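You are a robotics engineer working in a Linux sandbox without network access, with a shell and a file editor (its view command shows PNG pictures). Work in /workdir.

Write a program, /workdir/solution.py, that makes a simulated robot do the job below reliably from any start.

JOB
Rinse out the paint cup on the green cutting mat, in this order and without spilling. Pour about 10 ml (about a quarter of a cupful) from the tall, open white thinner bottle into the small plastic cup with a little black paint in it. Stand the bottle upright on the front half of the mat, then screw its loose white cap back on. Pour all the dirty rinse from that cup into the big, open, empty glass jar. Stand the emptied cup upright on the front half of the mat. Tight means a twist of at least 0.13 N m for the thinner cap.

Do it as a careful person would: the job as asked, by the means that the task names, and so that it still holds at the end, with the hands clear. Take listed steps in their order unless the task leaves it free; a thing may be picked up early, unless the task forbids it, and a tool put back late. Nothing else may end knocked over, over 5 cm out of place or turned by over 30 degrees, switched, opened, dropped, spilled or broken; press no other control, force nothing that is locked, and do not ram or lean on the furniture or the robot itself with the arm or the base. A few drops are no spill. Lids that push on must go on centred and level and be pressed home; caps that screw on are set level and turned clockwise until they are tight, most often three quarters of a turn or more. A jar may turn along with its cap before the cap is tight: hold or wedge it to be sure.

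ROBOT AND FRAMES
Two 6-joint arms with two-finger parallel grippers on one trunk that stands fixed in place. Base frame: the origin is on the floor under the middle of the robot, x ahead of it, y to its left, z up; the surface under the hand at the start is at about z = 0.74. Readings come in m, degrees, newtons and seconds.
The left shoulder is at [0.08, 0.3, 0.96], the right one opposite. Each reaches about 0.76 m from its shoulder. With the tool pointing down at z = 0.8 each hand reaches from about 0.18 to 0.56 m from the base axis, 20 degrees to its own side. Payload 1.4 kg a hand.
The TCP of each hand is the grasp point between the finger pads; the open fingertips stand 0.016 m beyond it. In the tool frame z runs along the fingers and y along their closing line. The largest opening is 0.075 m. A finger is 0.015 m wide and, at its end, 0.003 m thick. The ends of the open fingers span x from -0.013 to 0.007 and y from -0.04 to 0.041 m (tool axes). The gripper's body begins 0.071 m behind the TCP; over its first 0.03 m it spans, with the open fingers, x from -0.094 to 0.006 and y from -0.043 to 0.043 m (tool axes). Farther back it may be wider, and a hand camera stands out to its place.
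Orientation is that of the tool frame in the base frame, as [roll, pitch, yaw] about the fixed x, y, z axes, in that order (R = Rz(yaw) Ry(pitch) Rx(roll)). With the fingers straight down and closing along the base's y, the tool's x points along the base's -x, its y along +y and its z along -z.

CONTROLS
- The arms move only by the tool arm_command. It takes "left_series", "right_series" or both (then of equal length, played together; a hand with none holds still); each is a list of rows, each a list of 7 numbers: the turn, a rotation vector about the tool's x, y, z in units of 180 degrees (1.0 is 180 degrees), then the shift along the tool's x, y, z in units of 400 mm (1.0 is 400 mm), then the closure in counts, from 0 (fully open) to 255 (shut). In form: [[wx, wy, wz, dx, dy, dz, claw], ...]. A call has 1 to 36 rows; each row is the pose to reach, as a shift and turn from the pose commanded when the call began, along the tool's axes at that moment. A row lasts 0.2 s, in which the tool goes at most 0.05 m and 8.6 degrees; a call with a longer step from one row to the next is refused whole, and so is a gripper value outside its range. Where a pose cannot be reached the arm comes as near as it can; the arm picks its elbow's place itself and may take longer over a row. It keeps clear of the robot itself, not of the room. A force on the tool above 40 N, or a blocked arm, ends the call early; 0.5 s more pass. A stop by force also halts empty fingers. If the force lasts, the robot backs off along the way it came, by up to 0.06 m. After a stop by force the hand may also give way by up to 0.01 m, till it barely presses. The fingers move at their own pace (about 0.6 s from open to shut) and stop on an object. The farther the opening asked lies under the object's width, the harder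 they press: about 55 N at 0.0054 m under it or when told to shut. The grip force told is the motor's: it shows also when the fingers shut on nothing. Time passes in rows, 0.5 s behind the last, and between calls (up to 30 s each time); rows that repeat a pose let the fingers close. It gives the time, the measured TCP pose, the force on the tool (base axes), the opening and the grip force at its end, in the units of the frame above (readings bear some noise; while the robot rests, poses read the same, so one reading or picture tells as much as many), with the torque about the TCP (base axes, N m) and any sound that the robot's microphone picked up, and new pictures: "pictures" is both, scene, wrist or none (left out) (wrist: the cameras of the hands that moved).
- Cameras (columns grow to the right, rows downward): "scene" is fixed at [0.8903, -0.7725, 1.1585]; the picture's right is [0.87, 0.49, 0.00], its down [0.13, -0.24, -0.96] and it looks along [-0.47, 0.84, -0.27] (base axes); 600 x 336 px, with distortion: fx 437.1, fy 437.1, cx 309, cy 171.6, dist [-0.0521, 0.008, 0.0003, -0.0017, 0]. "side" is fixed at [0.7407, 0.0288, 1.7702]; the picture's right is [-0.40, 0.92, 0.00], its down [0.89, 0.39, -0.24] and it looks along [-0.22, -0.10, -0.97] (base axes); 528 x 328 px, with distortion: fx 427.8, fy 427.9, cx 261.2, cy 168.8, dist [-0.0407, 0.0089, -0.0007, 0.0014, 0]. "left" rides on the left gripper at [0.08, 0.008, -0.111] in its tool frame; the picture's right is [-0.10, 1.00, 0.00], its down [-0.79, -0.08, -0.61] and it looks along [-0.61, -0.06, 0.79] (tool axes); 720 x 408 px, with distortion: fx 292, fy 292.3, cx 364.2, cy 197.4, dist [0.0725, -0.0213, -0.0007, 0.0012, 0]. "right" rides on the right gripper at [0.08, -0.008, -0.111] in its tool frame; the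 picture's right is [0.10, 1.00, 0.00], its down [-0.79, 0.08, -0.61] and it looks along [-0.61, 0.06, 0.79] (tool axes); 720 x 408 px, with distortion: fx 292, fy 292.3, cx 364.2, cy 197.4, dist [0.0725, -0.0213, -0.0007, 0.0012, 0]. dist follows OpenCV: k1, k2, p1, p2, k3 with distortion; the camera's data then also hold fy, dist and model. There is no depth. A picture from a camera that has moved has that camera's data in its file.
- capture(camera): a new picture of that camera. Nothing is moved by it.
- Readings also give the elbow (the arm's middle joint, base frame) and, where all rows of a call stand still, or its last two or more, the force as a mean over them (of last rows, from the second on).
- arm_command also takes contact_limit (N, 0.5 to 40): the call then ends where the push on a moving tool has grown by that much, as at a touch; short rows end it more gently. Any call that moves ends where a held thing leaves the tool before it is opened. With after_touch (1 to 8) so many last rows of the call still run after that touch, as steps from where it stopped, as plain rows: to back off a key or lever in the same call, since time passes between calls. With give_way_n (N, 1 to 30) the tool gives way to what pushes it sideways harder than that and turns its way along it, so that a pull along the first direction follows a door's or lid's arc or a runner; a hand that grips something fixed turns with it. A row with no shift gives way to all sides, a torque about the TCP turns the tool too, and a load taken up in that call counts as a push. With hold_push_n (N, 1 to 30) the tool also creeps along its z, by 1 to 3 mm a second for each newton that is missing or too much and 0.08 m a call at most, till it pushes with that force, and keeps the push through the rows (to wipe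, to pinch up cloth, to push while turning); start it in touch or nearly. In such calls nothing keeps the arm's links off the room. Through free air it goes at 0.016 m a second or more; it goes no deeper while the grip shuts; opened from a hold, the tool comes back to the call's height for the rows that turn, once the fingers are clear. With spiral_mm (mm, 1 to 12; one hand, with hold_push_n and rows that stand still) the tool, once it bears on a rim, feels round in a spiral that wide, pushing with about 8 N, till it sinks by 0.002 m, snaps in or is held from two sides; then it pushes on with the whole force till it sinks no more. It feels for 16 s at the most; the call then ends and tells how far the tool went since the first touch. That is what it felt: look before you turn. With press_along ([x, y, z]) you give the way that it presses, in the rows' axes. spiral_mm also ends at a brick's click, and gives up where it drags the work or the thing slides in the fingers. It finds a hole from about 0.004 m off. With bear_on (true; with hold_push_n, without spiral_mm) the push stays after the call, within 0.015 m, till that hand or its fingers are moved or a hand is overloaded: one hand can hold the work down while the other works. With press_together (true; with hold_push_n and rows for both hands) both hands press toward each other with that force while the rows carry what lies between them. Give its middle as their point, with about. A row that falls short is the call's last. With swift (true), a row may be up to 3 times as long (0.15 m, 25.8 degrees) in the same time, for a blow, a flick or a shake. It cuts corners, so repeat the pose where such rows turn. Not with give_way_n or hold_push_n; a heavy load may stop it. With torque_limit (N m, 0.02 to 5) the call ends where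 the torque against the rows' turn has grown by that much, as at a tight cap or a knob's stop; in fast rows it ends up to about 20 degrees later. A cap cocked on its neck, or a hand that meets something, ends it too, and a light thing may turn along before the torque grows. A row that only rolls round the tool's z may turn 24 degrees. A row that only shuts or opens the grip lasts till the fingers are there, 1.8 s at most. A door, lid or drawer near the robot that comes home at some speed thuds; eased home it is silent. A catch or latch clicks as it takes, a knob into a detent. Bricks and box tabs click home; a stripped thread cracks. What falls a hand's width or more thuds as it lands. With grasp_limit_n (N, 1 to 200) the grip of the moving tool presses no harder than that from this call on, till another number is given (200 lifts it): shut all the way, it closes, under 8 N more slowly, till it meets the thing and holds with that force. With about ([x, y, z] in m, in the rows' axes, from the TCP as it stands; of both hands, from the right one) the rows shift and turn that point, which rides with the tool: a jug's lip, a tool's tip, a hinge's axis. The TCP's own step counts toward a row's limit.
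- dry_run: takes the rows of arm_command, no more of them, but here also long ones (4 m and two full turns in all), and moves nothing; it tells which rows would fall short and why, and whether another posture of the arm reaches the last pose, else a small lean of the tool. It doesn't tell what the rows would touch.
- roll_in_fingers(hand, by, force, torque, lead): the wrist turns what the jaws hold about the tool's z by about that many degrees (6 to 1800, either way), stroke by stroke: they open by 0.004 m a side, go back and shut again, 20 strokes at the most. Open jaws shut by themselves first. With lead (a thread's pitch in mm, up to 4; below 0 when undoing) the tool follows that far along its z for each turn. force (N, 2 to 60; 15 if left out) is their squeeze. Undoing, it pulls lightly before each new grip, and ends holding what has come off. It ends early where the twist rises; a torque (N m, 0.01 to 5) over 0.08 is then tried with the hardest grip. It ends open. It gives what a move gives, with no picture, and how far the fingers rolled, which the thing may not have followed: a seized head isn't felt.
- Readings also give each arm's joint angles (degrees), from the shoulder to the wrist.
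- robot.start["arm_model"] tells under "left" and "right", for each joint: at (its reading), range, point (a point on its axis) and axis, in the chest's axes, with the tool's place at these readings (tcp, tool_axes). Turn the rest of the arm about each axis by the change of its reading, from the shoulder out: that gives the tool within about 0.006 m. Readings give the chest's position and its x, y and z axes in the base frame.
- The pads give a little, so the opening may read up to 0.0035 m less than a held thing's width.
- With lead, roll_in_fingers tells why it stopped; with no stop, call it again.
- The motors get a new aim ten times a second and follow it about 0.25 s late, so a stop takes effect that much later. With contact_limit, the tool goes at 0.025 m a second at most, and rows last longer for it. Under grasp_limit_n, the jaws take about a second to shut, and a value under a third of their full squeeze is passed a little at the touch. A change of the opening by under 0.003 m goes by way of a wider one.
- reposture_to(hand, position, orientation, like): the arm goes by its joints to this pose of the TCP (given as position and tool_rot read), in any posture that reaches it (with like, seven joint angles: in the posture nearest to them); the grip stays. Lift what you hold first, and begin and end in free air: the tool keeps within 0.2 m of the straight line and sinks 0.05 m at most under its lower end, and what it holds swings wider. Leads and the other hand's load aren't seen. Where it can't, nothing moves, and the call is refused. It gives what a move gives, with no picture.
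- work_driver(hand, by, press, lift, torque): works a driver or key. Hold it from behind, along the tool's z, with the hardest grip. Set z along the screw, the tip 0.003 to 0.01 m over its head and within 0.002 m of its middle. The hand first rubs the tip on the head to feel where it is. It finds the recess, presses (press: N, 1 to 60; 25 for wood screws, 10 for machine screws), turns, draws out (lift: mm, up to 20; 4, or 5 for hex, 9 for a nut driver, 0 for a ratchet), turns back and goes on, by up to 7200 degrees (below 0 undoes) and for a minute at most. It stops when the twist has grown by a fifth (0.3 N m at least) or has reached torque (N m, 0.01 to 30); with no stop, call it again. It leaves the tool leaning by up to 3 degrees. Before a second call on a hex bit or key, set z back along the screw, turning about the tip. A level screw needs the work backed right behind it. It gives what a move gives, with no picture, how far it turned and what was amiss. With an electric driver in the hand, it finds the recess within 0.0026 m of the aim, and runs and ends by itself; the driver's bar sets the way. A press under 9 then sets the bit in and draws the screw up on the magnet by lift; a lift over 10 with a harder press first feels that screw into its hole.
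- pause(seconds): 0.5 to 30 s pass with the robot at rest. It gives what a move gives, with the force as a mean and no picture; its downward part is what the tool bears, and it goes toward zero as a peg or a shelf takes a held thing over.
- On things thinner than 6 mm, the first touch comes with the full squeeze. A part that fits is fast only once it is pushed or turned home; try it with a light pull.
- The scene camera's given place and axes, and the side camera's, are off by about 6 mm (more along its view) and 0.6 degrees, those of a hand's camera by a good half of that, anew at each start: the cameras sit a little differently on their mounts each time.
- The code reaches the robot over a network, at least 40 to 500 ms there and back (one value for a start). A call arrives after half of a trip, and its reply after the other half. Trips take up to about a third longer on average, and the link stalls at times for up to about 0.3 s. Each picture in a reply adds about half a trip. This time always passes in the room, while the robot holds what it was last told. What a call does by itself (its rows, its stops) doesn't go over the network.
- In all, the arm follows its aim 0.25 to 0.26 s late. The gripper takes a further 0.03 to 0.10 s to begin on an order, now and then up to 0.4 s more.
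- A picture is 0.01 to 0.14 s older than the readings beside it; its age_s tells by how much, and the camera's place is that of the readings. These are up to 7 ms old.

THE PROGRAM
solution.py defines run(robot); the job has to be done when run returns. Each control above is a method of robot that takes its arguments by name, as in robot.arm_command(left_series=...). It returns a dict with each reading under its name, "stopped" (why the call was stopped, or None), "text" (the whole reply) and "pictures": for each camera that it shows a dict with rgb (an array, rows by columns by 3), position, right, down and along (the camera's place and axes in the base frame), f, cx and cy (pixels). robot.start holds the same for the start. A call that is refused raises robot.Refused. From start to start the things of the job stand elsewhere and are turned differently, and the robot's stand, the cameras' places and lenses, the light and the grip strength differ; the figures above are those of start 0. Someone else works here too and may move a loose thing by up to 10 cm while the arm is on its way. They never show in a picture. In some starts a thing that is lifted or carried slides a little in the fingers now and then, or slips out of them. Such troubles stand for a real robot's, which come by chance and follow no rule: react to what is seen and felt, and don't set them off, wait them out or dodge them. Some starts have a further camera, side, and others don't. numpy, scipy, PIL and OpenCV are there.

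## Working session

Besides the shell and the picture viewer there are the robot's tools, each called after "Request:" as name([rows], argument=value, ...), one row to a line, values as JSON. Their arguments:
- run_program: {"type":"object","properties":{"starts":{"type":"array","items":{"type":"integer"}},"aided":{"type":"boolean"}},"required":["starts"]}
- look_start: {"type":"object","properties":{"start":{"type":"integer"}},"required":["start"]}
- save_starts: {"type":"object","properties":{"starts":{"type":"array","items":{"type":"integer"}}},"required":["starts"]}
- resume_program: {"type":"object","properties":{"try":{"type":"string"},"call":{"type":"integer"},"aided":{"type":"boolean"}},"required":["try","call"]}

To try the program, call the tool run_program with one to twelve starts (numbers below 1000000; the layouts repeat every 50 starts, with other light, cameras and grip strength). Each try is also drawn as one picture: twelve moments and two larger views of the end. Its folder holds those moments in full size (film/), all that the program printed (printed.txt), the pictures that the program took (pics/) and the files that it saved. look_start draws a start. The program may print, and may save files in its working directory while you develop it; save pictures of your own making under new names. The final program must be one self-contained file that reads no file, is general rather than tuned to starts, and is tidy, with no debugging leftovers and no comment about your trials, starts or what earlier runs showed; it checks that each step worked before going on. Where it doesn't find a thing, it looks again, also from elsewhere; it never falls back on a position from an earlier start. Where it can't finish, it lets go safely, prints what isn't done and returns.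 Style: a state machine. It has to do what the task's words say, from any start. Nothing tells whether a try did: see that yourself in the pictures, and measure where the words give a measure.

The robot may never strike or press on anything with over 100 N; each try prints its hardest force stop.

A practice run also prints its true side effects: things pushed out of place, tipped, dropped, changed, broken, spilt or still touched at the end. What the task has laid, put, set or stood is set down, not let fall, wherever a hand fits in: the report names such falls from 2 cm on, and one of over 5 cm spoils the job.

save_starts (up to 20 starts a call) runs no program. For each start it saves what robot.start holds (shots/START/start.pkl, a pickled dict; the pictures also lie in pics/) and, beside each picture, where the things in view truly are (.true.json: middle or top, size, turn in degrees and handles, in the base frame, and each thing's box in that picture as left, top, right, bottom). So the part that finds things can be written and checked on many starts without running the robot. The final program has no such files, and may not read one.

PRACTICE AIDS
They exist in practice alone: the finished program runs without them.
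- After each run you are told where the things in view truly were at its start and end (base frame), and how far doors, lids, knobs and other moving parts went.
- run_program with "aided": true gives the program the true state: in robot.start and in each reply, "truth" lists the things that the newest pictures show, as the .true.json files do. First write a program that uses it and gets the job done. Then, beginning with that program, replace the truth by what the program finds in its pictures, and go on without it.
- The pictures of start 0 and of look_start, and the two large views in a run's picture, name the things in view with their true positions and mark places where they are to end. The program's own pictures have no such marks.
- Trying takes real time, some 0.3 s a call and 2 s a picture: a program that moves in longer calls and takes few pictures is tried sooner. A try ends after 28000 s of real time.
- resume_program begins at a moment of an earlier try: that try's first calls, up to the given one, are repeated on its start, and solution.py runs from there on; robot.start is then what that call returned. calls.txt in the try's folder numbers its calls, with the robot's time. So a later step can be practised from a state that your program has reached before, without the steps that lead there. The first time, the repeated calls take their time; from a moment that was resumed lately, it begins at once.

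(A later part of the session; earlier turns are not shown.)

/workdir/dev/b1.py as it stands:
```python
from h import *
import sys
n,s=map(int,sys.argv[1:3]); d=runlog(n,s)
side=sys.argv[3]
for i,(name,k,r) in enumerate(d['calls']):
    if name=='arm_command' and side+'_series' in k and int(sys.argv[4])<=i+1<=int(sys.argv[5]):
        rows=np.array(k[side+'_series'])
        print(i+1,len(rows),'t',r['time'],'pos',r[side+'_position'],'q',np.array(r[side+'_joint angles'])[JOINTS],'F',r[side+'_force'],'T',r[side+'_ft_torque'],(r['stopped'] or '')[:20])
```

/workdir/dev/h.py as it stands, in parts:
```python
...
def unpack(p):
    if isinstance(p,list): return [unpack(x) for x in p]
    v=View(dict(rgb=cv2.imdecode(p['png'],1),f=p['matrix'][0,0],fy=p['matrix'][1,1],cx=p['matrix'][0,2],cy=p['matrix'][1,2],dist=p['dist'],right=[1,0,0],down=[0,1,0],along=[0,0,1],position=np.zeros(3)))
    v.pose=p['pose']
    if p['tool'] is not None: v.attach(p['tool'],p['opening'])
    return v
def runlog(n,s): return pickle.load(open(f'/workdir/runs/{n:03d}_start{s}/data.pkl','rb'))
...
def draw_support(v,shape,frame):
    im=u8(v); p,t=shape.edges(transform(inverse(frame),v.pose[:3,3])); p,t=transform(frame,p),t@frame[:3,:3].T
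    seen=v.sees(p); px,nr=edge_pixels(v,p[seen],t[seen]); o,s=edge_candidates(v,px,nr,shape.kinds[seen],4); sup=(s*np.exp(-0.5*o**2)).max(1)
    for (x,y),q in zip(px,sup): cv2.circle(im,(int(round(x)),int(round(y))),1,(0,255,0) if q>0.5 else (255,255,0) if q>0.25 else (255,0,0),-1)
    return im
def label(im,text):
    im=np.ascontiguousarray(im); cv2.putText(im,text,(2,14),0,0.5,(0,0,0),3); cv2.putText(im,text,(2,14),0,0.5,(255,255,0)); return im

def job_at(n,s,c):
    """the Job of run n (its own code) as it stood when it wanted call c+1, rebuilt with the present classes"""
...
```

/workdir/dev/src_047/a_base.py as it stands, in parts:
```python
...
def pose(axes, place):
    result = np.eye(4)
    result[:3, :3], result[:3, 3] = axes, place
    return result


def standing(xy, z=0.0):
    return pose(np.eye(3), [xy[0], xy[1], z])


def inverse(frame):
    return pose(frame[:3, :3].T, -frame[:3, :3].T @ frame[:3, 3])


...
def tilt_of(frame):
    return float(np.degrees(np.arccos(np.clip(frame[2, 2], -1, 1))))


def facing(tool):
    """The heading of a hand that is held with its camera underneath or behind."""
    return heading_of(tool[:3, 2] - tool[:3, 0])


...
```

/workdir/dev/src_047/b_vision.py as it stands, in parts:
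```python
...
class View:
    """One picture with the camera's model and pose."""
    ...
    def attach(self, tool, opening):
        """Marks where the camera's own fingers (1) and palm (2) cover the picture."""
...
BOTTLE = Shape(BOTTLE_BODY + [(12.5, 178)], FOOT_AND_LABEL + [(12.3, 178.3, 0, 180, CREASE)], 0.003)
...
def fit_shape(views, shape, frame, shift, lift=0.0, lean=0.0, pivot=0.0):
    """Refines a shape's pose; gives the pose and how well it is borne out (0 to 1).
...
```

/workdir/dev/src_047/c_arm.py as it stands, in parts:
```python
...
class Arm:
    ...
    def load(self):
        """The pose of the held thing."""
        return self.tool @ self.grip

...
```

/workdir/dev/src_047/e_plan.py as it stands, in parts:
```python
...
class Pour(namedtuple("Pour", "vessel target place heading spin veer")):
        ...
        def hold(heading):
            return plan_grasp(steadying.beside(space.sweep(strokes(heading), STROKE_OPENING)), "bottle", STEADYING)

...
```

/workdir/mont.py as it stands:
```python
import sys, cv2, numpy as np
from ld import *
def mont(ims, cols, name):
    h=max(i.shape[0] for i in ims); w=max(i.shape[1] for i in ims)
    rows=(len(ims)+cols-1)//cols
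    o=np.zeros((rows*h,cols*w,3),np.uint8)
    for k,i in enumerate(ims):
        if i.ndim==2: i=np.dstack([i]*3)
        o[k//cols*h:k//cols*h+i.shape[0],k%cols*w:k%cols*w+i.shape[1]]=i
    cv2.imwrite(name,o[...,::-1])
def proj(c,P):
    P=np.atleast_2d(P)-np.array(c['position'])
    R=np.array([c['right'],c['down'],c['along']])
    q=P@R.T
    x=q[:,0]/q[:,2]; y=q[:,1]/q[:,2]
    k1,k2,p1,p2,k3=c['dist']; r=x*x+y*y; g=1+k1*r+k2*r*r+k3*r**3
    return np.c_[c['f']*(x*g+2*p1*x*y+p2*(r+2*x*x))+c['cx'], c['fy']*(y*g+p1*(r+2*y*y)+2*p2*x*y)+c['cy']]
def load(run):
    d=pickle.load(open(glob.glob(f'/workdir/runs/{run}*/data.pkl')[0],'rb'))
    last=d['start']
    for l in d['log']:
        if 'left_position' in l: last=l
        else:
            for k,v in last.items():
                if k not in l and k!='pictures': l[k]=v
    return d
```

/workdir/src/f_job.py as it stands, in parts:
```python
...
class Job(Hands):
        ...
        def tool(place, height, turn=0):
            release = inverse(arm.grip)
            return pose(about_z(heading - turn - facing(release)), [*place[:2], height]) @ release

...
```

```bash
cd /workdir; uptime; grep -E "STATE|grip|down|site|level|splash|left|pour" runs/049_start812/log.txt | cut -c1-150 | head -150
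```

```text
 18:36:47 up 18:23,  0 users,  load average: 0.02, 0.02, 0.00
0 c0 STATE first_survey 0.38
2 c8 STATE measure_paint 7.75
4 c13 left 3.81
5 c13 STATE take_bottle 8.18
11 c26 grip bottle 0.52 58.70 [-1.1 0.7 0.1 -0.0 -0.2 0.0] [0.52 0.52 0.41 0.40 0.40 0.36 0.33]
12 c27 STATE aim_bottle 36.99
14 c33 grip bottle 0.66 58.70 [-0.23 -0.47 0.13 0.05 -0.29 -0.14] [0.66 0.66 0.66 0.48 0.48 0.39 0.36]
16 c36 grip bottle 0.71 58.70 [-0.24 0.08 0.07 -0.02 -0.23 0.06] [0.71 0.71 0.71 0.50 0.50 0.42 0.38]
17 c36 STATE watch_cup 38.86
18 c36 pour -130.95 59.96 18.67 17.10 3.81
19 c38 STATE pour_thinner 39.23
21 c39 level 3.73 63.65
22 c40 grip bottle 0.72 58.70 [0.05 0.01 -0.08 -0.01 0.06 0.04] [0.72 0.72 0.72 0.50 0.50 0.43 0.38]
23 c40 splash 83.63 0
26 c43 level 3.89 64.83
27 c44 grip bottle 0.71 58.70 [-0.40 0.05 -0.31 0.02 -0.02 -0.07] [0.71 0.71 0.71 0.50 0.50 0.43 0.39]
28 c44 splash 84.02 0
31 c47 level 3.33 64.54
32 c48 grip bottle 0.71 58.70 [0.27 0.00 -0.12 -0.01 0.13 0.04] [0.71 0.71 0.71 0.50 0.50 0.42 0.39]
33 c48 splash 84.39 0
36 c51 level 3.41 64.77
37 c52 grip bottle 0.71 58.70 [-0.14 0.07 0.02 -0.00 -0.10 0.02] [0.71 0.70 0.71 0.48 0.48 0.41 0.39]
38 c52 splash 84.77 0
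41 c55 level 3.73 64.56
42 c56 grip bottle 0.71 58.70 [0.06 -0.01 -0.09 0.01 0.12 -0.03] [0.71 0.71 0.71 0.49 0.49 0.41 0.39]
43 c56 splash 85.15 0
46 c59 level 4.05 64.76
47 c60 grip bottle 0.71 58.70 [-0.05 -0.04 0.08 -0.00 -0.07 0.01] [0.71 0.71 0.71 0.49 0.49 0.42 0.39]
48 c60 splash 85.55 0
51 c63 level 5.28 64.82
52 c64 grip bottle 0.71 58.70 [-0.12 -0.02 0.19 0.01 -0.13 -0.03] [0.71 0.70 0.71 0.50 0.50 0.43 0.38]
53 c64 splash 85.66 0
56 c67 level 7.16 64.80
57 c68 grip bottle 0.71 58.70 [-0.09 0.06 -0.12 -0.01 0.01 0.02] [0.71 0.71 0.71 0.50 0.50 0.41 0.39]
58 c68 splash 85.76 0
61 c71 level 8.93 64.77
62 c72 grip bottle 0.71 58.70 [0.04 -0.04 0.16 0.00 -0.10 -0.01] [0.71 0.70 0.71 0.49 0.49 0.41 0.39]
63 c72 splash 85.85 0
66 c75 level 8.84 64.50
67 c76 grip bottle 0.72 58.70 [-0.7 0.0 3.1 -0.0 -1.7 0.0] [0.72 0.72 0.72 0.50 0.50 0.42 0.37]
68 c76 splash 86.02 0
71 c79 level 11.73 64.58
72 c80 grip bottle 0.72 58.70 [-0.47 0.01 0.22 0.02 -0.35 -0.04] [0.72 0.72 0.71 0.50 0.49 0.42 0.36]
73 c80 splash 85.90 0
76 c83 level 13.19 64.69
77 c84 grip bottle 0.73 58.70 [-0.31 -0.02 0.39 0.01 -0.38 -0.01] [0.73 0.73 0.72 0.50 0.50 0.42 0.36]
78 c84 STATE watch_cup 42.74
79 c84 pour -130.95 59.94 21.19 22.88 3.81
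80 c86 STATE pour_thinner 43.11
82 c87 level 13.29 64.54
83 c88 grip bottle 0.72 58.70 [0.06 -0.01 -0.03 0.00 0.09 -0.00] [0.72 0.72 0.72 0.50 0.50 0.42 0.36]
84 c88 splash 85.71 0
87 c91 level 16.13 64.70
88 c91 STATE right_bottle 43.53
90 c96 grip bottle 0.53 58.70 [0.48 0.08 -0.34 -0.01 0.51 0.02] [0.53 0.53 0.53 0.39 0.38 0.38 0.28]
91 c96 STATE stand_bottle 43.74
92 c97 site bottle [452.0 -312.0]
93 c100 grip bottle 0.57 58.70 [-0.9 0.1 1.2 -0.0 -1.0 0.1] [0.57 0.57 0.49 0.39 0.41 0.34 0.31]
94 c102 down [-0.6 2.1 6.6] 0.54
95 c104 down [0.2 -1.4 3.9] 0.38
96 c106 down [2.0 -4.8 2.3] 1.12
98 c112 STATE check_dose 129.83
100 c117 left 15.92
101 c117 STATE take_cap 130.33
109 c134 grip cap 0.57 29.00 [0.2 0.1 -1.5 0.4 1.5 -0.3] [0.57 0.56]
110 c135 STATE steady_bottle 134.61
116 c150 grip cap 0.61 29.00 [0.09 0.12 -0.69 -0.74 0.34 0.58] [0.61 0.61]
117 c153 grip cap 0.57 29.00 [0.30 0.05 0.12 -0.44 0.97 0.34] [0.57 0.57]
119 c153 STATE set_cap_on 136.66
247 c282 grip cap 0.57 29.00 [0.8 0.1 -0.8 -0.3 2.4 0.2] [0.57 0.57]
353 c389 grip cap 0.49 29.00 [0.3 -0.1 -0.7 0.6 2.7 -0.6] [0.49 0.49]
356 c393 STATE tighten_cap 138.45
377 c451 STATE take_cup 139.13
379 c456 left 15.82
385 c469 grip cup 0.70 41.30 [-0.8 0.1 1.5 0.1 0.2 -0.0] [0.70 0.70 0.70]
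386 c470 STATE empty_cup 142.14
387 c473 grip cup 0.65 41.30 [-0.36 0.05 0.10 -0.07 -0.37 0.04] [0.65 0.65 0.65]
390 c477 grip cup 0.70 41.30 [-0.32 -0.28 -0.53 0.27 -0.01 -0.15] [0.70 0.70 0.70]
392 c482 grip cup 0.69 41.30 [-0.47 0.19 0.44 -0.18 -0.12 0.10] [0.69 0.68 0.68]
394 c484 STATE stand_cup 143.08
395 c485 site cup [452.0 -87.0]
396 c488 grip cup 0.74 41.30 [-0.01 -0.07 -0.03 0.00 -0.09 -0.00] [0.74 0.74 0.74]
397 c490 down [-0.3 -0.2 8.9] 0.24
398 c492 down [-1.3 -2.0 -1.3] 0.35
399 c494 down [-0.2 -0.8 -1.4] 0.13
401 c500 STATE inspect 143.64
403 c505 left 0.00
```

```bash
cd /workdir; awk '$2>300 && $2<480' runs/048_start812/calls.txt | grep -v dry_run | awk '{printf "%s:%s:%s ", $1,$2,substr($4,1,3)}'; echo; ls runs/048_start812/pics/*.png | sed 's/.*\///' | tr '\n' ' '; cat runs/048_start812/pics/050_*.json
```

```text
142:328.2:arm 143:328.4:cap 145:330.7:arm 147:334.2:arm 149:340.9:arm 150:341.0:cap 152:344.9:arm 153:345.0:cap 155:349.0:arm 156:349.2:cap 158:351.6:arm 159:357.6:cap 161:389.3:arm 162:389.5:cap 164:391.9:arm 166:395.4:arm 168:402.0:arm 169:402.3:cap 171:405.2:arm 172:405.4:cap 174:407.6:arm 175:407.8:cap 177:409.8:arm 178:416.4:cap 180:448.8:arm 181:449.0:cap 182:450.6:arm 183:450.8:cap 185:453.5:arm 187:455.3:arm 189:458.0:arm 190:459.7:arm 192:463.5:arm 193:463.7:cap 194:464.0:cap 196:469.6:arm 198:473.9:arm 199:474.1:cap 201:478.2:arm 
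000_left.png 000_right.png 000_scene.png 000_side.png 002_left.png 002_right.png 004_left.png 004_right.png 014_left.png 021_left.png 025_left.png 029_left.png 034_left.png 035_right.png 039_right.png 042_left.png 046_left.png 049_right.png 050_left.png 055_right.png 056_left.png 060_right.png 061_left.png 065_right.png 066_left.png 070_right.png 071_left.png 074_right.png 076_left.png 082_left.png 086_right.png 089_left.png 092_left.png 096_right.png 097_left.png 101_right.png 102_left.png 105_right.png 106_left.png 110_right.png 111_left.png 114_right.png 115_left.png 119_right.png 120_left.png 123_right.png 124_left.png 128_right.png 129_left.png 132_right.png 133_left.png 137_right.png 142_left.png 143_right.png 149_left.png 157_right.png 160_right.png 163_right.png 167_right.png 171_left.png 178_right.png 182_right.png 185_right.png 188_right.png 192_left.png 199_right.png 202_right.png 205_right.png 209_right.png 213_left.png 215_left.png 225_left.png 226_right.png 232_left.png 237_right.png 240_right.png 243_right.png 247_right.png 248_left.png 254_left.png 257_left.png 260_left.png 264_right.png 267_right.png 393_right.png 423_right.png 491_left.png 496_right.png 499_right.png 502_right.png 506_right.png 507_left.png 510_right.png 512_right.png 514_right.png 516_right.png 517_left.png 518_left.png 522_left.png 525_left.png 530_right.png 532_right.png 534_right.png 536_right.png 537_left.png 540_right.png 545_right.png 548_left.png 552_right.png 562_right.png 567_right.png 570_left.png 571_right.png {"position": [0.5393, 0.1903, 0.8692], "right": [0.6016, -0.1115, 0.791], "down": [-0.7553, -0.4016, 0.5179], "along": [0.2599, -0.9089, -0.3258], "f": 292.0, "cx": 364.2, "cy": 197.4, "fy": 292.3, "dist": [0.0725, -0.0213, -0.0007, 0.0012, 0], "model": "radial", "age_s":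 0.015}
```

```bash
cd /workdir; sed -n '111,360p' runs/049_start812/log.txt | cut -c1-110 | awk 'NR<45 || (NR>125 && NR<175) || NR>232'
```

```text
110 c135 STATE steady_bottle 134.61
111 c140 confirm bottle True 0.69 [-0.3 2.3 0.9]
112 c143 confirm bottle False 0.50 [3.2 -0.3 1.1]
113 c145 settle [-0.4 -0.5 2.9] [-0.33 -0.23 0.33]
114 c146 confirm bottle False 0.58 [-2.3 -1.8 2.1]
115 c147 grasped bottle 58.70
116 c150 grip cap 0.61 29.00 [0.09 0.12 -0.69 -0.74 0.34 0.58] [0.61 0.61]
117 c153 grip cap 0.57 29.00 [0.30 0.05 0.12 -0.44 0.97 0.34] [0.57 0.57]
118 c153 neck 0.49 [1.7 1.6 0.0] [-0.36 0.57 0.63] [True, True]
119 c153 STATE set_cap_on 136.66
120 c155 settle [-0.5 -1.8 0.5] [-0.25 -0.26 -0.08]
121 c156 steer [0.1 1.4] 185.75
122 c157 steer [-0.39 0.49] 186.17
123 c158 steer [0.92 -0.15] 184.38
124 c159 steer [-0.09 -0.26] 184.24
125 c161 steer [-0.3 -2.0] 179.01
126 c162 steer [-0.4 -2.0] 179.03
127 c163 steer [-0.4 -2.0] 178.98
128 c164 steer [-0.8 -1.7] 179.24
129 c165 steer [-0.8 -1.4] 179.10
130 c166 steer [-0.6 -1.3] 178.83
131 c167 steer [-0.8 -1.7] 178.55
132 c168 steer [-0.8 -1.5] 178.50
133 c169 steer [-0.66 -0.16] 178.23
134 c170 steer [-0.71 -0.13] 178.27
135 c171 steer [-0.73 -0.23] 178.26
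136 c172 steer [-0.83 -0.05] 178.21
137 c173 steer [-1.2 -1.1] 178.21
138 c174 steer [-1.2 -0.5] 178.43
139 c175 steer [-1.1 -0.5] 178.38
140 c176 steer [-0.98 0.02] 178.17
141 c177 steer [-0.97 0.08] 178.15
142 c178 steer [-0.88 0.32] 178.05
143 c179 steer [1.3 3.9] 178.26
144 c180 steer [1.0 3.3] 178.21
145 c181 steer [0.9 2.7] 178.42
146 c182 steer [1.0 2.3] 178.39
147 c183 steer [0.9 1.4] 178.51
148 c184 steer [0.8 1.1] 178.65
149 c185 steer [0.9 1.3] 178.57
150 c186 steer [0.7 1.3] 178.64
151 c187 steer [0.35 0.16] 178.87
152 c187 steer [0.8 1.2] 178.87
153 c188 steer [0.47 0.60] 179.06
235 c268 steer [0.81 0.65] 178.36
236 c269 steer [0.79 0.66] 178.36
237 c270 steer [0.34 -0.50] 178.41
238 c271 steer [0.34 -0.58] 178.31
239 c272 steer [0.20 -0.55] 178.36
240 c273 steer [0.42 0.51] 178.36
241 c274 steer [0.43 0.51] 178.36
242 c275 steer [0.31 0.31] 178.49
243 c276 steer [0.14 0.48] 178.42
244 c277 steer [0.14 0.48] 178.42
245 c278 steer [0.09 0.49] 178.42
246 c279 felt [2.2 2.5 178.6]
247 c282 grip cap 0.57 29.00 [0.8 0.1 -0.8 -0.3 2.4 0.2] [0.57 0.57]
248 c284 settle [0.54 0.20 0.07] [-0.33 0.16 0.21]
249 c285 steer [-0.83 -0.45] 185.13
250 c286 steer [1.7 -0.9] 184.44
251 c287 steer [0.54 -0.58] 183.79
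252 c288 steer [-1.0 0.1] 183.43
253 c289 steer [-0.12 -0.01] 183.15
254 c291 steer [0.6 -1.2] 178.68
255 c292 steer [0.4 -1.1] 178.74
256 c293 steer [0.2 -1.1] 178.86
257 c294 steer [-0.1 -1.0] 178.72
258 c295 steer [-0.2 -1.0] 178.56
259 c296 steer [-0.42 -0.84] 178.48
260 c297 steer [-0.9 -1.6] 178.61
261 c298 steer [-0.8 -1.3] 178.29
262 c299 steer [-0.9 -1.0] 178.38
263 c300 steer [-0.79 -0.37] 178.09
264 c301 steer [-0.81 -0.52] 178.10
265 c302 steer [-0.59 -0.23] 177.94
266 c303 steer [-0.9 -1.2] 177.86
267 c304 steer [-0.76 -0.98] 177.73
268 c305 steer [-0.94 -0.67] 177.77
269 c306 steer [-0.96 -0.62] 177.79
270 c307 steer [-0.82 -0.11] 177.72
271 c308 steer [-0.69 -0.01] 177.88
272 c309 steer [0.6 3.3] 177.80
273 c310 steer [0.8 3.1] 177.92
274 c311 steer [0.8 2.8] 177.72
275 c312 steer [0.8 2.2] 178.19
276 c313 steer [0.6 2.2] 178.05
277 c314 steer [0.4 1.0] 178.28
278 c315 steer [0.9 2.0] 178.09
279 c316 steer [0.8 1.3] 178.66
280 c317 steer [0.41 0.88] 178.77
281 c318 steer [0.32 0.11] 178.86
282 c318 steer [0.7 1.1] 178.86
283 c319 steer [0.71 0.87] 178.98
342 c376 steer [-0.75 0.46] 177.33
343 c377 steer [-0.85 0.31] 177.38
344 c378 steer [-0.77 0.62] 177.34
345 c379 steer [-0.85 0.64] 177.30
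346 c380 steer [-0.96 -0.41] 177.31
347 c381 steer [-0.91 0.13] 177.12
348 c382 steer [-0.85 0.21] 177.24
349 c383 steer [-0.79 0.47] 177.10
350 c384 steer [-0.76 0.46] 177.16
351 c385 steer [-0.76 0.46] 177.18
352 c386 felt [-1.9 -5.8 169.8]
353 c389 grip cap 0.49 29.00 [0.3 -0.1 -0.7 0.6 2.7 -0.6] [0.49 0.49]
354 c389 seat [-2.1 -4.9 169.9] 2.69
355 c391 stroke 59.48 [1.6 -0.2 178.7]
356 c393 STATE tighten_cap 138.45
357 c398 settle [0.47 0.77 -0.13] [0.17 0.00 0.12]
358 c399 grasped cap 29.70
359 c401 stroke 119.67 [1.4 -0.5 173.4]
```

```bash
cd /workdir; rm -f v/a.png; python3 - <<'E'
import cv2,numpy as np,json
d='runs/048_start812/pics/'
fs=['142_left','149_left','157_right','171_left','178_right','192_left','199_right','213_left','215_left','225_left','226_right','074_right']
ims=[]
for f in fs:
    im=cv2.resize(cv2.imread(d+f+'.png'),(540,306)); cv2.putText(im,f,(3,15),0,0.5,(0,255,255)); ims.append(im); print(f,json.load(open(d+f+'.json'))['position'],json.load(open(d+f+'.json'))['along'])
cv2.imwrite('v/a.png',np.vstack([np.hstack(ims[i:i+3]) for i in range(0,12,3)]))
E
```

```text
142_left [0.5602, 0.1539, 0.8721] [-0.1413, -0.9642, 0.2244]
149_left [0.3845, -0.1914, 0.8529] [0.5085, -0.8281, 0.2358]
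157_right [0.2261, -0.4129, 1.0902] [0.6885, 0.6963, -0.2024]
171_left [0.3873, -0.1899, 0.8398] [0.5082, -0.8322, 0.2217]
178_right [0.2243, -0.4133, 1.0911] [0.6902, 0.6943, -0.2037]
192_left [0.3876, -0.1901, 0.8374] [0.5086, -0.8283, 0.235]
199_right [0.2236, -0.4147, 1.0907] [0.6884, 0.6973, -0.1998]
213_left [0.3624, -0.2053, 0.8369] [0.6634, -0.7091, 0.2388]
215_left [0.3623, -0.2053, 0.8367] [0.6635, -0.7092, 0.2385]
225_left [0.314, -0.1566, 0.839] [0.652, -0.6913, 0.3115]
226_right [0.2235, -0.4139, 1.092] [0.6928, 0.6916, -0.2044]
074_right [0.4052, -0.1329, 0.968] [0.7898, 0.4426, -0.4247]
```

View /workdir/v/a.png

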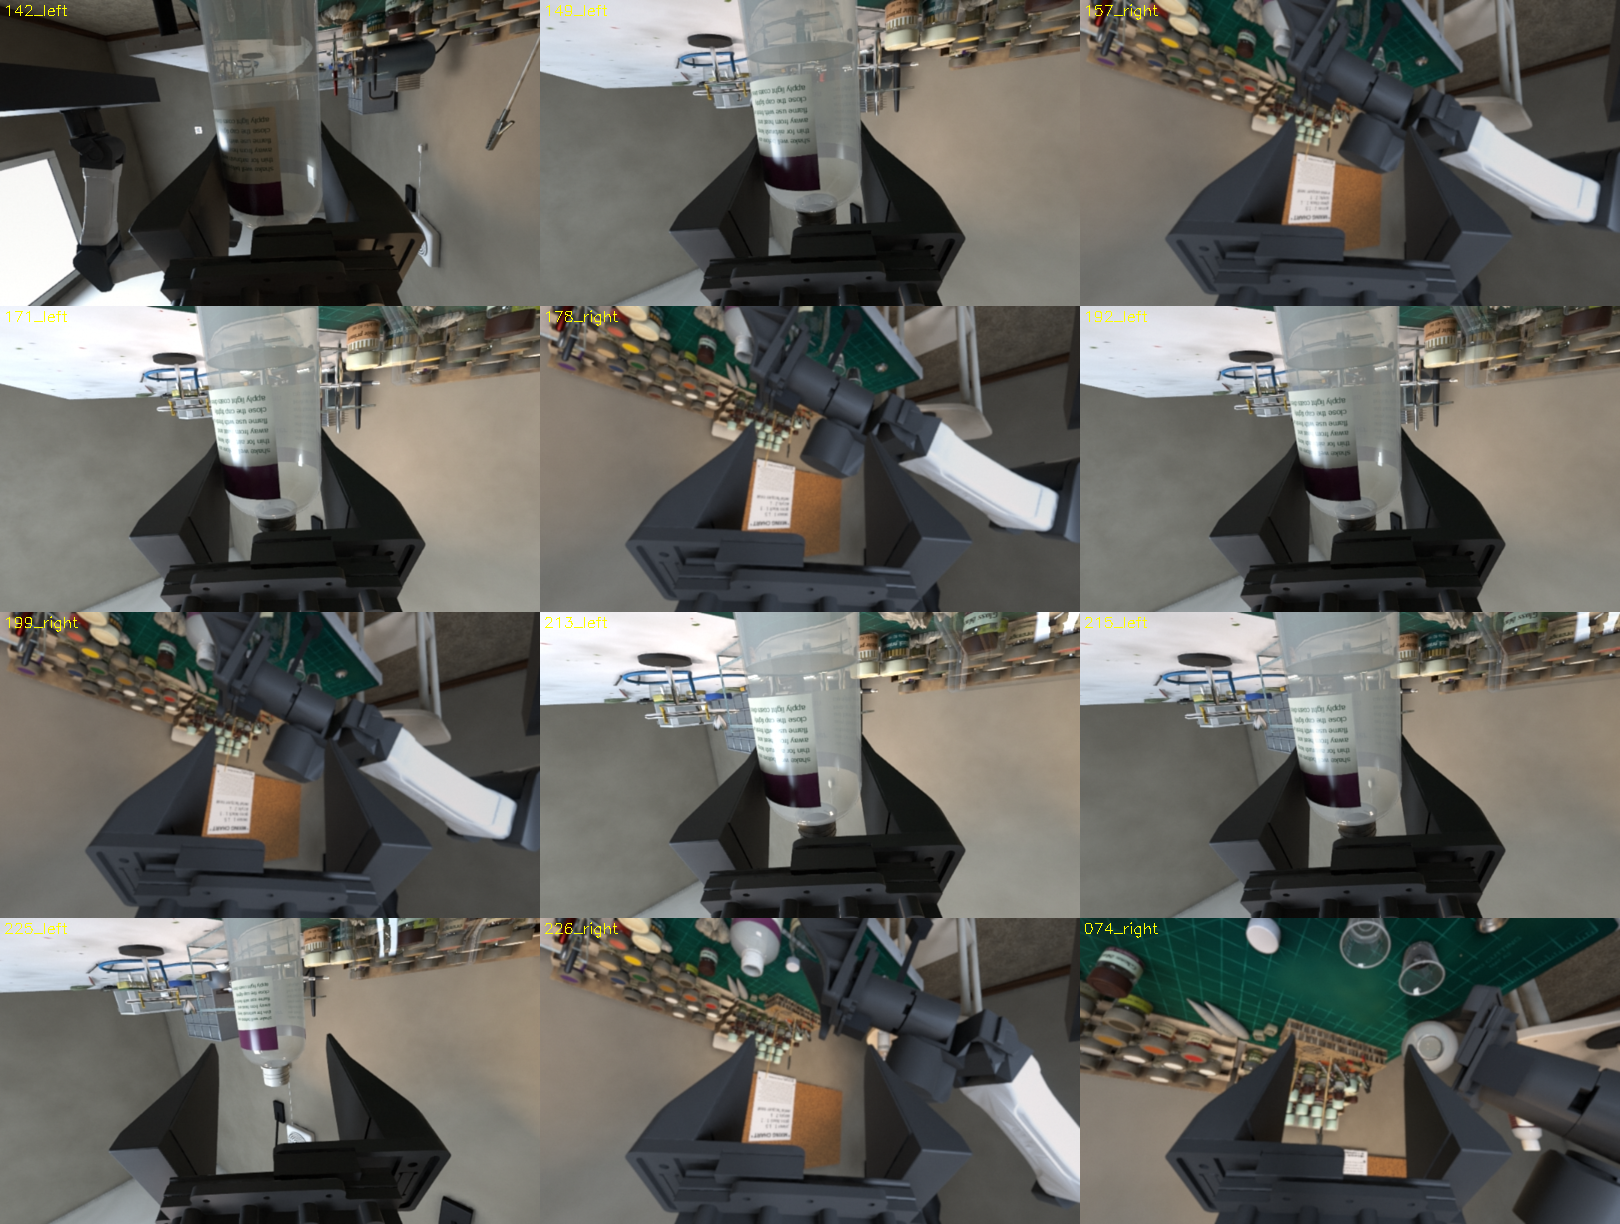

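```bash
cd /workdir; for d in runs/04[3-79]_start*; do echo -n "${d#runs/}: "; grep -E " (site|down) " $d/log.txt | awk '{ if ($3=="site") printf "| %s ", $4; else {gsub(/\]/,"",$6); printf "%s ", $6}}'; echo -n "  || "; grep -c steer $d/log.txt | tr '\n' ' '; grep -E " felt " $d/log.txt | cut -d' ' -f4- | tr '\n' ' '; echo; done; cd dev; python3 b1.py 49 812 left 97 112
```

```text
043_start549:   || 
044_start549:   || 
045_start421: | bottle 5.3 1.5 0.9 | cup 7.1 -1.1 -1.2   || 14 [-2.2 -3.8 172.0] 
045_start549: | bottle 8.9 3.0 1.8 | cup 7.8 -0.97 -1.2   || 2 [-1.3 0.7 172.4] 
045_start622: | bottle 6.4 1.4 0.8 | cup 8.8 -0.38 -0.52   || 6 [-1.0 -0.4 171.9] 
045_start625: | bottle   || 0 
045_start628: | bottle 7.4 1.4 0.7 | cup 9.4 -0.53 -0.4   || 18 [-1.5 -3.3 173.3] 
045_start632: | bottle 6.2 3.6 2.6 | cup 4.7 1.6 0.1   || 17 [-2.6 -4.2 174.1] 
045_start634: | bottle 6.2 0.5 -0.0 | cup 8.0 0.36 -1.1   || 6 [0.0 0.2 173.9] 
045_start635: | bottle 7.3 1.0 0.1 | cup 7.6 -0.2 -0.36   || 12 [-1.5 -2.9 174.0] 
045_start639: | bottle 6.5 1.7 1.1 | cup 6.4 -0.3 -0.4   || 15 [0.6 -2.7 171.4] 
045_start642: | bottle 10.2 2.7 2.3 | cup 8.8 -0.8 -1.0   || 10 [-0.5 -1.2 170.4] 
045_start646: | bottle 8.3 5.1 2.9 | cup 8.3 -1.1 -1.3   || 7 [-1.4 -2.5 174.5] 
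045_start647: | bottle 7.5 1.3 0.4 | cup 9.2 -0.34 -0.1   || 11 [0.0 -1.5 173.4] 
046_start625: | bottle 12.7 0.3 -0.6 | cup 8.5 1.2 -1.7   || 14 [-0.6 -2.6 174.1] 
046_start648: | bottle 9.4 1.7 1.0 | cup 8.0 -0.5 -0.4   || 2 [-1.0 -1.2 174.8] 
047_start625: | bottle 3.6 1.1 0.1 | cup 9.2 -1.3 -1.6   || 9 [0.8 -2.6 173.6] 
047_start700: | bottle 4.5 1.3 1.0 | cup 8.5 -0.32 -0.39   || 4 [-1.8 0.1 174.5] 
047_start701: | bottle 6.4 1.8 1.1 | cup 9.6 -0.65 -0.68   || 31 [1.0 1.5 174.9] 
047_start703: | bottle 5.6 3.1 2.0 | cup 9.1 -0.2 -0.6   || 6 [0.0 -0.3 174.9] 
047_start707: | bottle 8.3 1.7 0.4 | cup 6.9 -0.4 0.7   || 6 [-1.7 -1.7 172.5] 
047_start708: | bottle 5.3 0.7 0.3 | cup 7.9 -1.2 -0.75   || 1 [-1.0 -0.9 173.6] 
047_start710: | bottle 6.6 1.0 0.5 | cup 7.0 -1.1 -1.1   || 12 [1.0 -2.5 173.6] 
047_start714: | bottle 7.9 2.7 2.3 | cup 9.1 0.4 -1.2   || 28 [-1.5 -1.5 171.1] 
047_start716: | bottle 7.9 1.1 0.5 | cup 8.3 -0.76 -0.7   || 13 [-2.5 -3.1 174.4] 
047_start720: | bottle 5.5 2.0 0.8 | cup 9.0 -1.1 -1.3   || 20 [-3.3 -4.5 171.0] 
047_start727: | bottle 6.4 -0.58 -1.6 | cup 9.6 -0.3 -0.4   || 11 [-0.1 -1.5 173.3] 
047_start729: | bottle 5.8 0.1 -0.3 | cup 9.4 -0.86 -0.75 | cup 8.1 0.18 -0.6   || 8 [-0.1 -0.3 174.1] 
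049_start812: | bottle 6.6 3.9 2.3 | cup 8.9 -1.3 -1.4   || 228 [2.2 2.5 178.6] [-1.9 -5.8 169.8] 
049_start819: | bottle 8.3 1.0 0.2 | cup 7.3 -0.8 -0.9   || 4 [-1.6 0.0 173.2] 
99 35 t 219.0 pos [0.4558, -0.321, 0.8792] q [57.6 75.2 33.9  1.3 90.8  1.5] F [-8.9, 14.9, -1.0] T [-0.08, -0.01, 0.0] 
102 8 t 221.8 pos [0.457, -0.3193, 0.8513] q [57.5 78.9 31.3  2.  91.   1.6] F [-1.7, 4.5, -0.4] T [0.02, 0.01, -0.01] 
104 7 t 224.1 pos [0.459, -0.3207, 0.8488] q [57.4 79.8 30.5  1.1 90.8  1.9] F [-3.9, 4.7, -0.5] T [0.1, -0.01, 0.05] 
106 12 t 227.4 pos [0.4603, -0.3229, 0.8473] q [57.3 80.8 29.5  0.4 90.8  2. ] F [-4.5, 6.7, 1.5] T [-0.02, -0.09, 0.06] 
107 2 t 228.7 pos [0.4604, -0.3227, 0.8473] q [57.3 80.7 29.7  0.3 90.8  2. ] F [-0.6, 0.9, 0.5] T [0.04, -0.03, 0.02] 
109 19 t 233.3 pos [0.4196, -0.255, 0.851] q [ 57.1  55.5  78.5 -21.6  90.7   2. ] F [0.8, -2.1, -0.8] T [0.06, -0.05, 0.03] 
112 23 t 239.1 pos [0.3103, 0.3085, 1.0538] q [-16.2 -17.7 105.8  70.4  56.7 -52.5] F [0.3, -2.2, -0.9] T [0.08, -0.03, 0.1] grep: runs/043_start549/log.txt: No such file or directory
grep: runs/043_start549/log.txt: No such file or directory
grep: runs/043_start549/log.txt: No such file or directory
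grep: runs/044_start549/log.txt: No such file or directory
grep: runs/044_start549/log.txt: No such file or directory
grep: runs/044_start549/log.txt: No such file or directory
```

```bash
cd /workdir/dev; cat > g1.py <<'E'
from h import *
d=runlog(49,812)
e=d['log'][93]; v=unpack(e['view']); mount=inverse(v.tool)@v.pose; grip0=inverse(v.tool)@e['frame']
def show(g): h=inverse(g); return 'h %.1f pitch %.1f off %.1f'%(h[2,3]*1000,tilt_of(h)-90,np.hypot(*h[:2,3])*1000)
print(show(grip0))
D='/workdir/runs/048_start812/pics/'
e=d['log'][11]; grip=inverse(unpack(e['view']).tool)@e['frame']
ims=[]
for f in '034 042 046 050 056 061 066 071 076 082 089 092 097 102 106 111 115 120 124 129 133 142 149 171 192 213 215'.split():
    p=dict(json.load(open(D+f+'_left.json')),rgb=cv2.imread(D+f+'_left.png')[...,::-1]); p['position']=np.array(p['position'])
    w=View(p); tool=w.pose@inverse(mount); w.attach(tool,0.0587)
    before=tool@grip; pivot=inverse(grip)[2,3]; shape=BOTTLE
    fits=[fit_shape([w],shape,before,0.0015,0.003,1.5,pivot)]
    fits+=[fit_shape([w],shape,before@standing((0,0),-slide),0.003,0.004,5,pivot) for slide in np.arange(0,0.2*shape.height,0.007)]
    frame,support=max(fits,key=lambda fit:fit[1]+0.06*(fit is fits[0]))
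    print(f,'%.2f'%support,show(inverse(tool)@frame),np.round([x[1] for x in fits],2))
    if support>0.38: grip=inverse(tool)@frame
    if int(f)>=133: ims.append(label(draw_support(w,shape,tool@grip),f))
ims=ims[:6]
cv2.imwrite('/workdir/v/a.png',np.vstack([np.hstack(ims[i:i+2]) for i in range(0,6,2)])[...,::-1])
E
rm -f ../v/a.png; python3 g1.py
```

```text
h 99.9 pitch 21.6 off 4.9
034 0.48 h 104.1 pitch 18.1 off 5.1 [0.48 0.48 0.49 0.4  0.36 0.33 0.34]
042 0.64 h 104.0 pitch 18.3 off 5.1 [0.64 0.64 0.64 0.45 0.45 0.37 0.34]
046 0.69 h 104.4 pitch 20.0 off 5.2 [0.69 0.69 0.69 0.47 0.46 0.41 0.37]
050 0.70 h 104.4 pitch 20.2 off 5.2 [0.7  0.7  0.7  0.47 0.46 0.41 0.38]
056 0.70 h 104.3 pitch 20.2 off 5.2 [0.7  0.7  0.71 0.46 0.46 0.39 0.38]
061 0.70 h 104.3 pitch 20.2 off 5.2 [0.7  0.7  0.7  0.47 0.47 0.4  0.38]
066 0.69 h 104.3 pitch 20.3 off 5.2 [0.69 0.69 0.69 0.5  0.46 0.4  0.37]
071 0.70 h 104.3 pitch 20.3 off 5.2 [0.7  0.7  0.7  0.47 0.47 0.4  0.38]
076 0.70 h 104.6 pitch 23.1 off 4.8 [0.7  0.71 0.71 0.49 0.49 0.42 0.38]
082 0.56 h 104.6 pitch 23.4 off 4.8 [0.56 0.56 0.56 0.42 0.42 0.34 0.33]
089 0.66 h 104.5 pitch 23.4 off 4.9 [0.66 0.66 0.66 0.47 0.48 0.41 0.39]
092 0.69 h 104.6 pitch 23.4 off 5.1 [0.69 0.69 0.69 0.5  0.5  0.43 0.42]
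097 0.69 h 104.6 pitch 23.4 off 5.1 [0.69 0.69 0.69 0.5  0.5  0.44 0.42]
102 0.70 h 104.6 pitch 23.4 off 5.0 [0.7  0.7  0.7  0.5  0.5  0.44 0.42]
106 0.70 h 104.6 pitch 23.4 off 5.0 [0.7  0.7  0.7  0.5  0.5  0.44 0.41]
111 0.70 h 104.6 pitch 23.4 off 5.1 [0.7  0.7  0.7  0.51 0.51 0.44 0.42]
115 0.70 h 104.6 pitch 23.5 off 5.1 [0.7  0.7  0.7  0.5  0.5  0.43 0.41]
120 0.70 h 104.6 pitch 23.5 off 5.0 [0.7  0.7  0.7  0.5  0.5  0.44 0.41]
124 0.70 h 104.6 pitch 23.5 off 5.1 [0.7  0.7  0.7  0.5  0.5  0.44 0.41]
129 0.70 h 104.6 pitch 23.5 off 5.0 [0.7  0.7  0.7  0.51 0.51 0.44 0.41]
133 0.70 h 104.6 pitch 23.6 off 5.0 [0.7  0.7  0.7  0.5  0.5  0.44 0.41]
142 0.49 h 104.6 pitch 23.6 off 4.7 [0.49 0.49 0.49 0.38 0.37 0.35 0.29]
149 0.46 h 103.7 pitch 24.4 off 4.7 [0.46 0.44 0.52 0.51 0.51 0.32 0.26]
171 0.47 h 102.8 pitch 23.0 off 5.4 [0.47 0.44 0.52 0.52 0.38 0.33 0.34]
192 0.46 h 102.6 pitch 21.7 off 5.7 [0.46 0.46 0.51 0.51 0.51 0.35 0.35]
213 0.54 h 117.7 pitch 19.8 off 5.0 [0.48 0.49 0.54 0.54 0.38 0.33 0.33]
215 0.54 h 117.7 pitch 19.8 off 5.0 [0.54 0.54 0.54 0.33 0.33 0.29 0.29]
```

```bash
cd /workdir; python3 - <<'E'
import glob,re,numpy as np,collections
D=collections.defaultdict(list)
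for f in sorted(glob.glob('runs/0[34]*/log.txt')):
    for l in open(f):
        m=re.match(r'(\d+) c\d+ grip (\w+) ([\d.]+) [\d.]+ \[(.*?)\] \[(.*?)\]',l)
        if m:
            s=np.array(m[5].split(),float); tw=np.array(m[4].split(),float)
            d=s[1:].max()-s[0]; D[m[2]].append(d)
            if 0.025<d<0.09: print(f[5:-8],l.strip()[:140])
for k,v in D.items(): print(k,len(v),np.histogram(v,[-1,0.005,0.015,0.025,0.035,0.045,0.055,0.065,0.09,1])[0])
E
```

```text
045_start549 149 c238 grip cup 0.74 41.30 [-1.1 0.1 2.0 0.4 -0.1 -0.3] [0.74 0.78 0.78]
045_start622 162 c276 grip cup 0.64 41.00 [-1.4 0.1 0.9 0.2 -0.1 -0.2] [0.64 0.69 0.64]
045_start634 158 c251 grip cup 0.70 41.00 [-1.0 0.2 1.4 0.0 -0.1 -0.0] [0.70 0.73 0.73]
045_start634 163 c259 grip cup 0.78 41.00 [-0.39 -0.24 0.29 0.30 -0.07 -0.25] [0.78 0.81 0.81]
045_start646 144 c235 grip cup 0.69 41.70 [-0.9 -0.3 2.1 0.1 -0.2 -0.1] [0.69 0.68 0.72]
045_start647 161 c258 grip cup 0.73 41.00 [-1.2 0.2 1.5 0.3 -0.1 -0.2] [0.73 0.77 0.77]
046_start625 175 c305 grip cup 0.41 40.30 [-3.0 -0.5 2.4 0.7 -0.4 -0.8] [0.41 0.44 0.44]
046_start648 148 c242 grip cup 0.67 40.80 [-1.4 0.6 1.4 -0.1 0.0 0.1] [0.67 0.71 0.71]
046_start648 153 c252 grip cup 0.69 40.80 [-0.14 -0.10 -0.72 -0.00 0.10 0.00] [0.69 0.71 0.72]
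047_start625 96 c136 grip cap 0.44 28.90 [0.1 0.3 0.3 -0.4 1.2 0.4] [0.44 0.48]
047_start700 159 c251 grip cup 0.67 41.50 [-0.51 0.13 0.84 0.12 0.12 -0.14] [0.67 0.67 0.70]
047_start701 175 c274 grip cup 0.55 41.00 [0.15 -0.28 0.60 -0.00 0.17 0.00] [0.55 0.59 0.58]
047_start701 178 c278 grip cup 0.74 41.00 [-0.83 0.05 0.54 -0.05 -0.22 0.05] [0.74 0.79 0.79]
047_start716 168 c258 grip cup 0.73 41.10 [-0.45 0.08 0.59 -0.10 0.07 0.08] [0.73 0.76 0.76]
047_start727 158 c259 grip cup 0.63 41.40 [-1.0 -0.7 1.6 0.4 -0.2 -0.5] [0.63 0.67 0.67]
047_start729 156 c258 grip cup 0.64 41.00 [-1.3 0.2 2.1 -0.3 -0.2 0.3] [0.64 0.65 0.67]
bottle 462 [440  22   0   0   0   0   0   0   0]
cap 111 [86 21  3  0  1  0  0  0  0]
cup 138 [90 20 13  8  5  2  0  0  0]
```

```bash
cd /workdir; grep -E "STATE|site|things|SETBACK" runs/049_start819/log.txt | cut -c1-170; awk '$2>150 && $2<400' runs/048_start819/calls.txt | grep -v dry_run | awk '{printf "%s:%s:%s ", $1,$2,substr($4,1,3)}'; ls runs/048_start819/film
```

```text
0 c0 STATE first_survey 0.42
1 c4 things bottle [656.1 -84.7] cap [591.4 -140.0] cup [523.3 22.4] spare cup [528.2 -54.2] jar [451.9 -238.8]
2 c8 STATE measure_paint 7.85
5 c13 STATE take_bottle 8.27
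14 c31 STATE aim_bottle 40.37
19 c40 STATE watch_cup 46.52
21 c42 STATE pour_thinner 46.93
40 c56 STATE watch_cup 48.09
42 c56 STATE right_bottle 48.45
45 c61 STATE aim_bottle 48.62
50 c70 STATE watch_cup 52.67
52 c72 STATE pour_thinner 53.04
66 c82 STATE watch_cup 53.83
68 c84 STATE pour_thinner 54.17
106 c113 STATE right_bottle 56.49
109 c118 STATE stand_bottle 56.71
110 c119 site bottle [456.0 -76.0]
116 c134 STATE check_dose 76.11
119 c139 STATE take_cap 76.73
128 c157 STATE steady_bottle 81.81
138 c177 STATE set_cap_on 83.55
148 c192 STATE tighten_cap 83.81
169 c250 STATE take_cup 84.27
178 c269 STATE empty_cup 86.85
186 c285 STATE stand_cup 88.23
187 c286 site cup [531.0 -346.0]
193 c301 STATE inspect 88.89
68:150.9:arm 69:151.2:cap 70:151.6:cap 72:157.5:arm 73:157.8:cap 74:158.2:cap 76:164.1:arm 77:164.3:cap 78:164.8:cap 80:170.6:arm 81:170.8:cap 82:171.3:cap 84:177.2:arm 85:177.5:cap 86:177.9:cap 88:183.8:arm 89:184.0:cap 91:187.6:arm 93:192.6:arm 94:192.8:cap 95:195.3:cap 97:216.3:arm 98:216.6:cap 100:219.2:arm 102:221.7:arm 104:224.3:arm 105:225.6:arm 107:228.6:arm 108:228.8:cap 110:233.2:arm 112:237.7:arm 113:237.9:cap 115:242.3:arm 117:247.7:arm 118:248.0:cap 120:250.6:arm 121:250.8:cap 123:254.4:arm 124:254.6:cap 125:257.5:arm 127:260.9:arm 128:261.1:cap 129:261.5:cap 131:268.1:arm 133:276.9:arm 134:277.1:cap 136:281.6:arm 137:281.8:cap 139:285.5:arm 140:285.7:cap 142:289.4:arm 144:299.7:arm 146:308.5:arm 147:308.7:cap 149:312.9:arm 150:313.1:cap 152:316.3:arm 153:316.6:cap 155:320.9:arm 157:330.8:arm 159:334.8:arm 160:335.0:cap 162:341.1:arm 163:341.3:cap 165:344.9:arm 166:345.1:cap 167:347.0:arm 169:348.6:arm 170:348.8:cap 172:353.8:arm 173:354.1:cap 175:356.5:arm 176:358.1:arm 177:359.2:arm 178:360.4:arm 179:361.6:arm 180:362.7:arm 181:363.9:arm 182:365.0:arm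 183:367.1:arm 184:368.4:arm 185:369.5:arm 187:373.1:arm 188:373.3:cap 190:378.0:arm 192:379.9:arm 193:381.2:arm 195:384.6:arm 197:385.9:arm 198:388.2:arm 200:394.2:arm 201:395.6:arm 203:399.0:arm 00_0s.png
01_26s.png
02_72s.png
03_105s.png
04_131s.png
05_164s.png
06_224s.png
07_268s.png
08_335s.png
09_417s.png
10_489s.png
11_585s.png
```

```bash
cd /workdir/dev; sed -n 128,139p ../runs/049_start819/log.txt | cut -c1-120; for f in ../runs/048_start819/pics/*_left.json; do python3 -c "
import json,sys; j=json.load(open('$f')); print('$f'[-13:], j['position'], j['along'])"; done | sed -n '24,44p'; cat > g2.py <<'E'
from h import *
j=job_at(49,819,162)
L,R=j.body.arms
print(L.tool[:3,3],facing(L.tool),tilt_of(L.tool)-90,(L.tool@L.mount)[:3,3]); c=j.capping; print(c.arm.side,c.pitch,c.heading,c.hold.before[:3,3],facing(c.hold.tool),tilt_of(c.hold.tool)-90)
print({k:v[:2,3].round(3) for k,v in j.bench.things.items()})
E
timeout 500 python3 g2.py
```

```text
127 c156 grip cap 0.72 29.20 [-1.7 0.4 -1.3 0.3 0.2 -0.1] [0.72 0.69]
128 c157 STATE steady_bottle 81.81
129 c162 confirm bottle True 0.90 [-0.68 0.25 0.74]
130 c165 confirm bottle False 0.59 [-1.6 -0.2 -1.5]
131 c167 settle [0.5 -2.7 3.2] [-0.66 -0.07 0.21]
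132 c169 settle [-0.68 -0.52 0.03] [-0.02 -0.36 -0.19]
133 c170 confirm bottle False 0.58 [-0.4 0.2 -1.7]
134 c171 grasped bottle 59.20
135 c174 grip cap 0.61 29.20 [0.9 -0.2 -1.2 -0.2 3.3 0.1] [0.61 0.61]
136 c177 grip cap 0.58 29.20 [0.6 -0.0 -0.3 -0.5 1.1 0.2] [0.58 0.58]
137 c177 neck 0.47 [2.2 -0.7 0.0] [0.02 0.06 0.67] [True, True]
138 c177 STATE set_cap_on 83.55
119_left.json [0.3817, 0.02, 0.8583] [0.4806, -0.783, 0.3949]
130_left.json [0.341, 0.0853, 0.8427] [0.4831, -0.777, 0.4035]
136_left.json [0.407, 0.0794, 0.9174] [0.7062, -0.4867, -0.5142]
153_left.json [0.2133, 0.419, 1.0947] [0.6759, -0.7099, -0.1978]
159_left.json [0.213, 0.419, 1.0944] [0.6759, -0.7099, -0.1979]
162_left.json [0.2438, -0.012, 1.0585] [0.861, -0.0798, -0.5023]
166_left.json [0.3318, 0.1076, 1.0783] [0.6172, -0.5691, -0.5433]
174_left.json [0.2115, 0.4179, 1.0972] [0.6747, -0.7124, -0.193]
177_left.json [0.2731, -0.0073, 1.0811] [0.8609, -0.3115, -0.4023]
181_left.json [0.3419, 0.0347, 1.0505] [0.5837, -0.7494, -0.3127]
189_left.json [0.2697, 0.067, 0.9183] [0.9454, -0.3063, -0.1114]
192_left.json [0.2562, -0.1029, 0.7552] [0.8668, 0.0815, 0.492]
195_left.json [0.316, -0.0963, 0.7423] [0.8609, 0.0812, 0.5023]
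290_left.json [0.4083, 0.0797, 0.9172] [0.7085, -0.4873, -0.5106]
312_left.json [0.21, 0.4161, 1.0986] [0.6765, -0.7093, -0.1983]
330_left.json [0.2095, 0.4155, 1.0978] [0.6762, -0.7095, -0.1987]
352_left.json [0.2093, 0.4154, 1.0976] [0.6761, -0.7096, -0.1985]
[0.40803675 0.03498715 0.1431348 ] -17.865832177799398 47.758257982599105 [0.28556536 0.07816978 0.16805187]
right 69.90057251224076 59.232760861695446 [ 0.39848106 -0.04738596  0.05845153] -27.59197266644715 14.0
{'cup': array([0.523, 0.022]), 'spare cup': array([ 0.528, -0.054]), 'jar': array([ 0.452, -0.239]), 'bottle': array([ 0.456, -0.078])}
```

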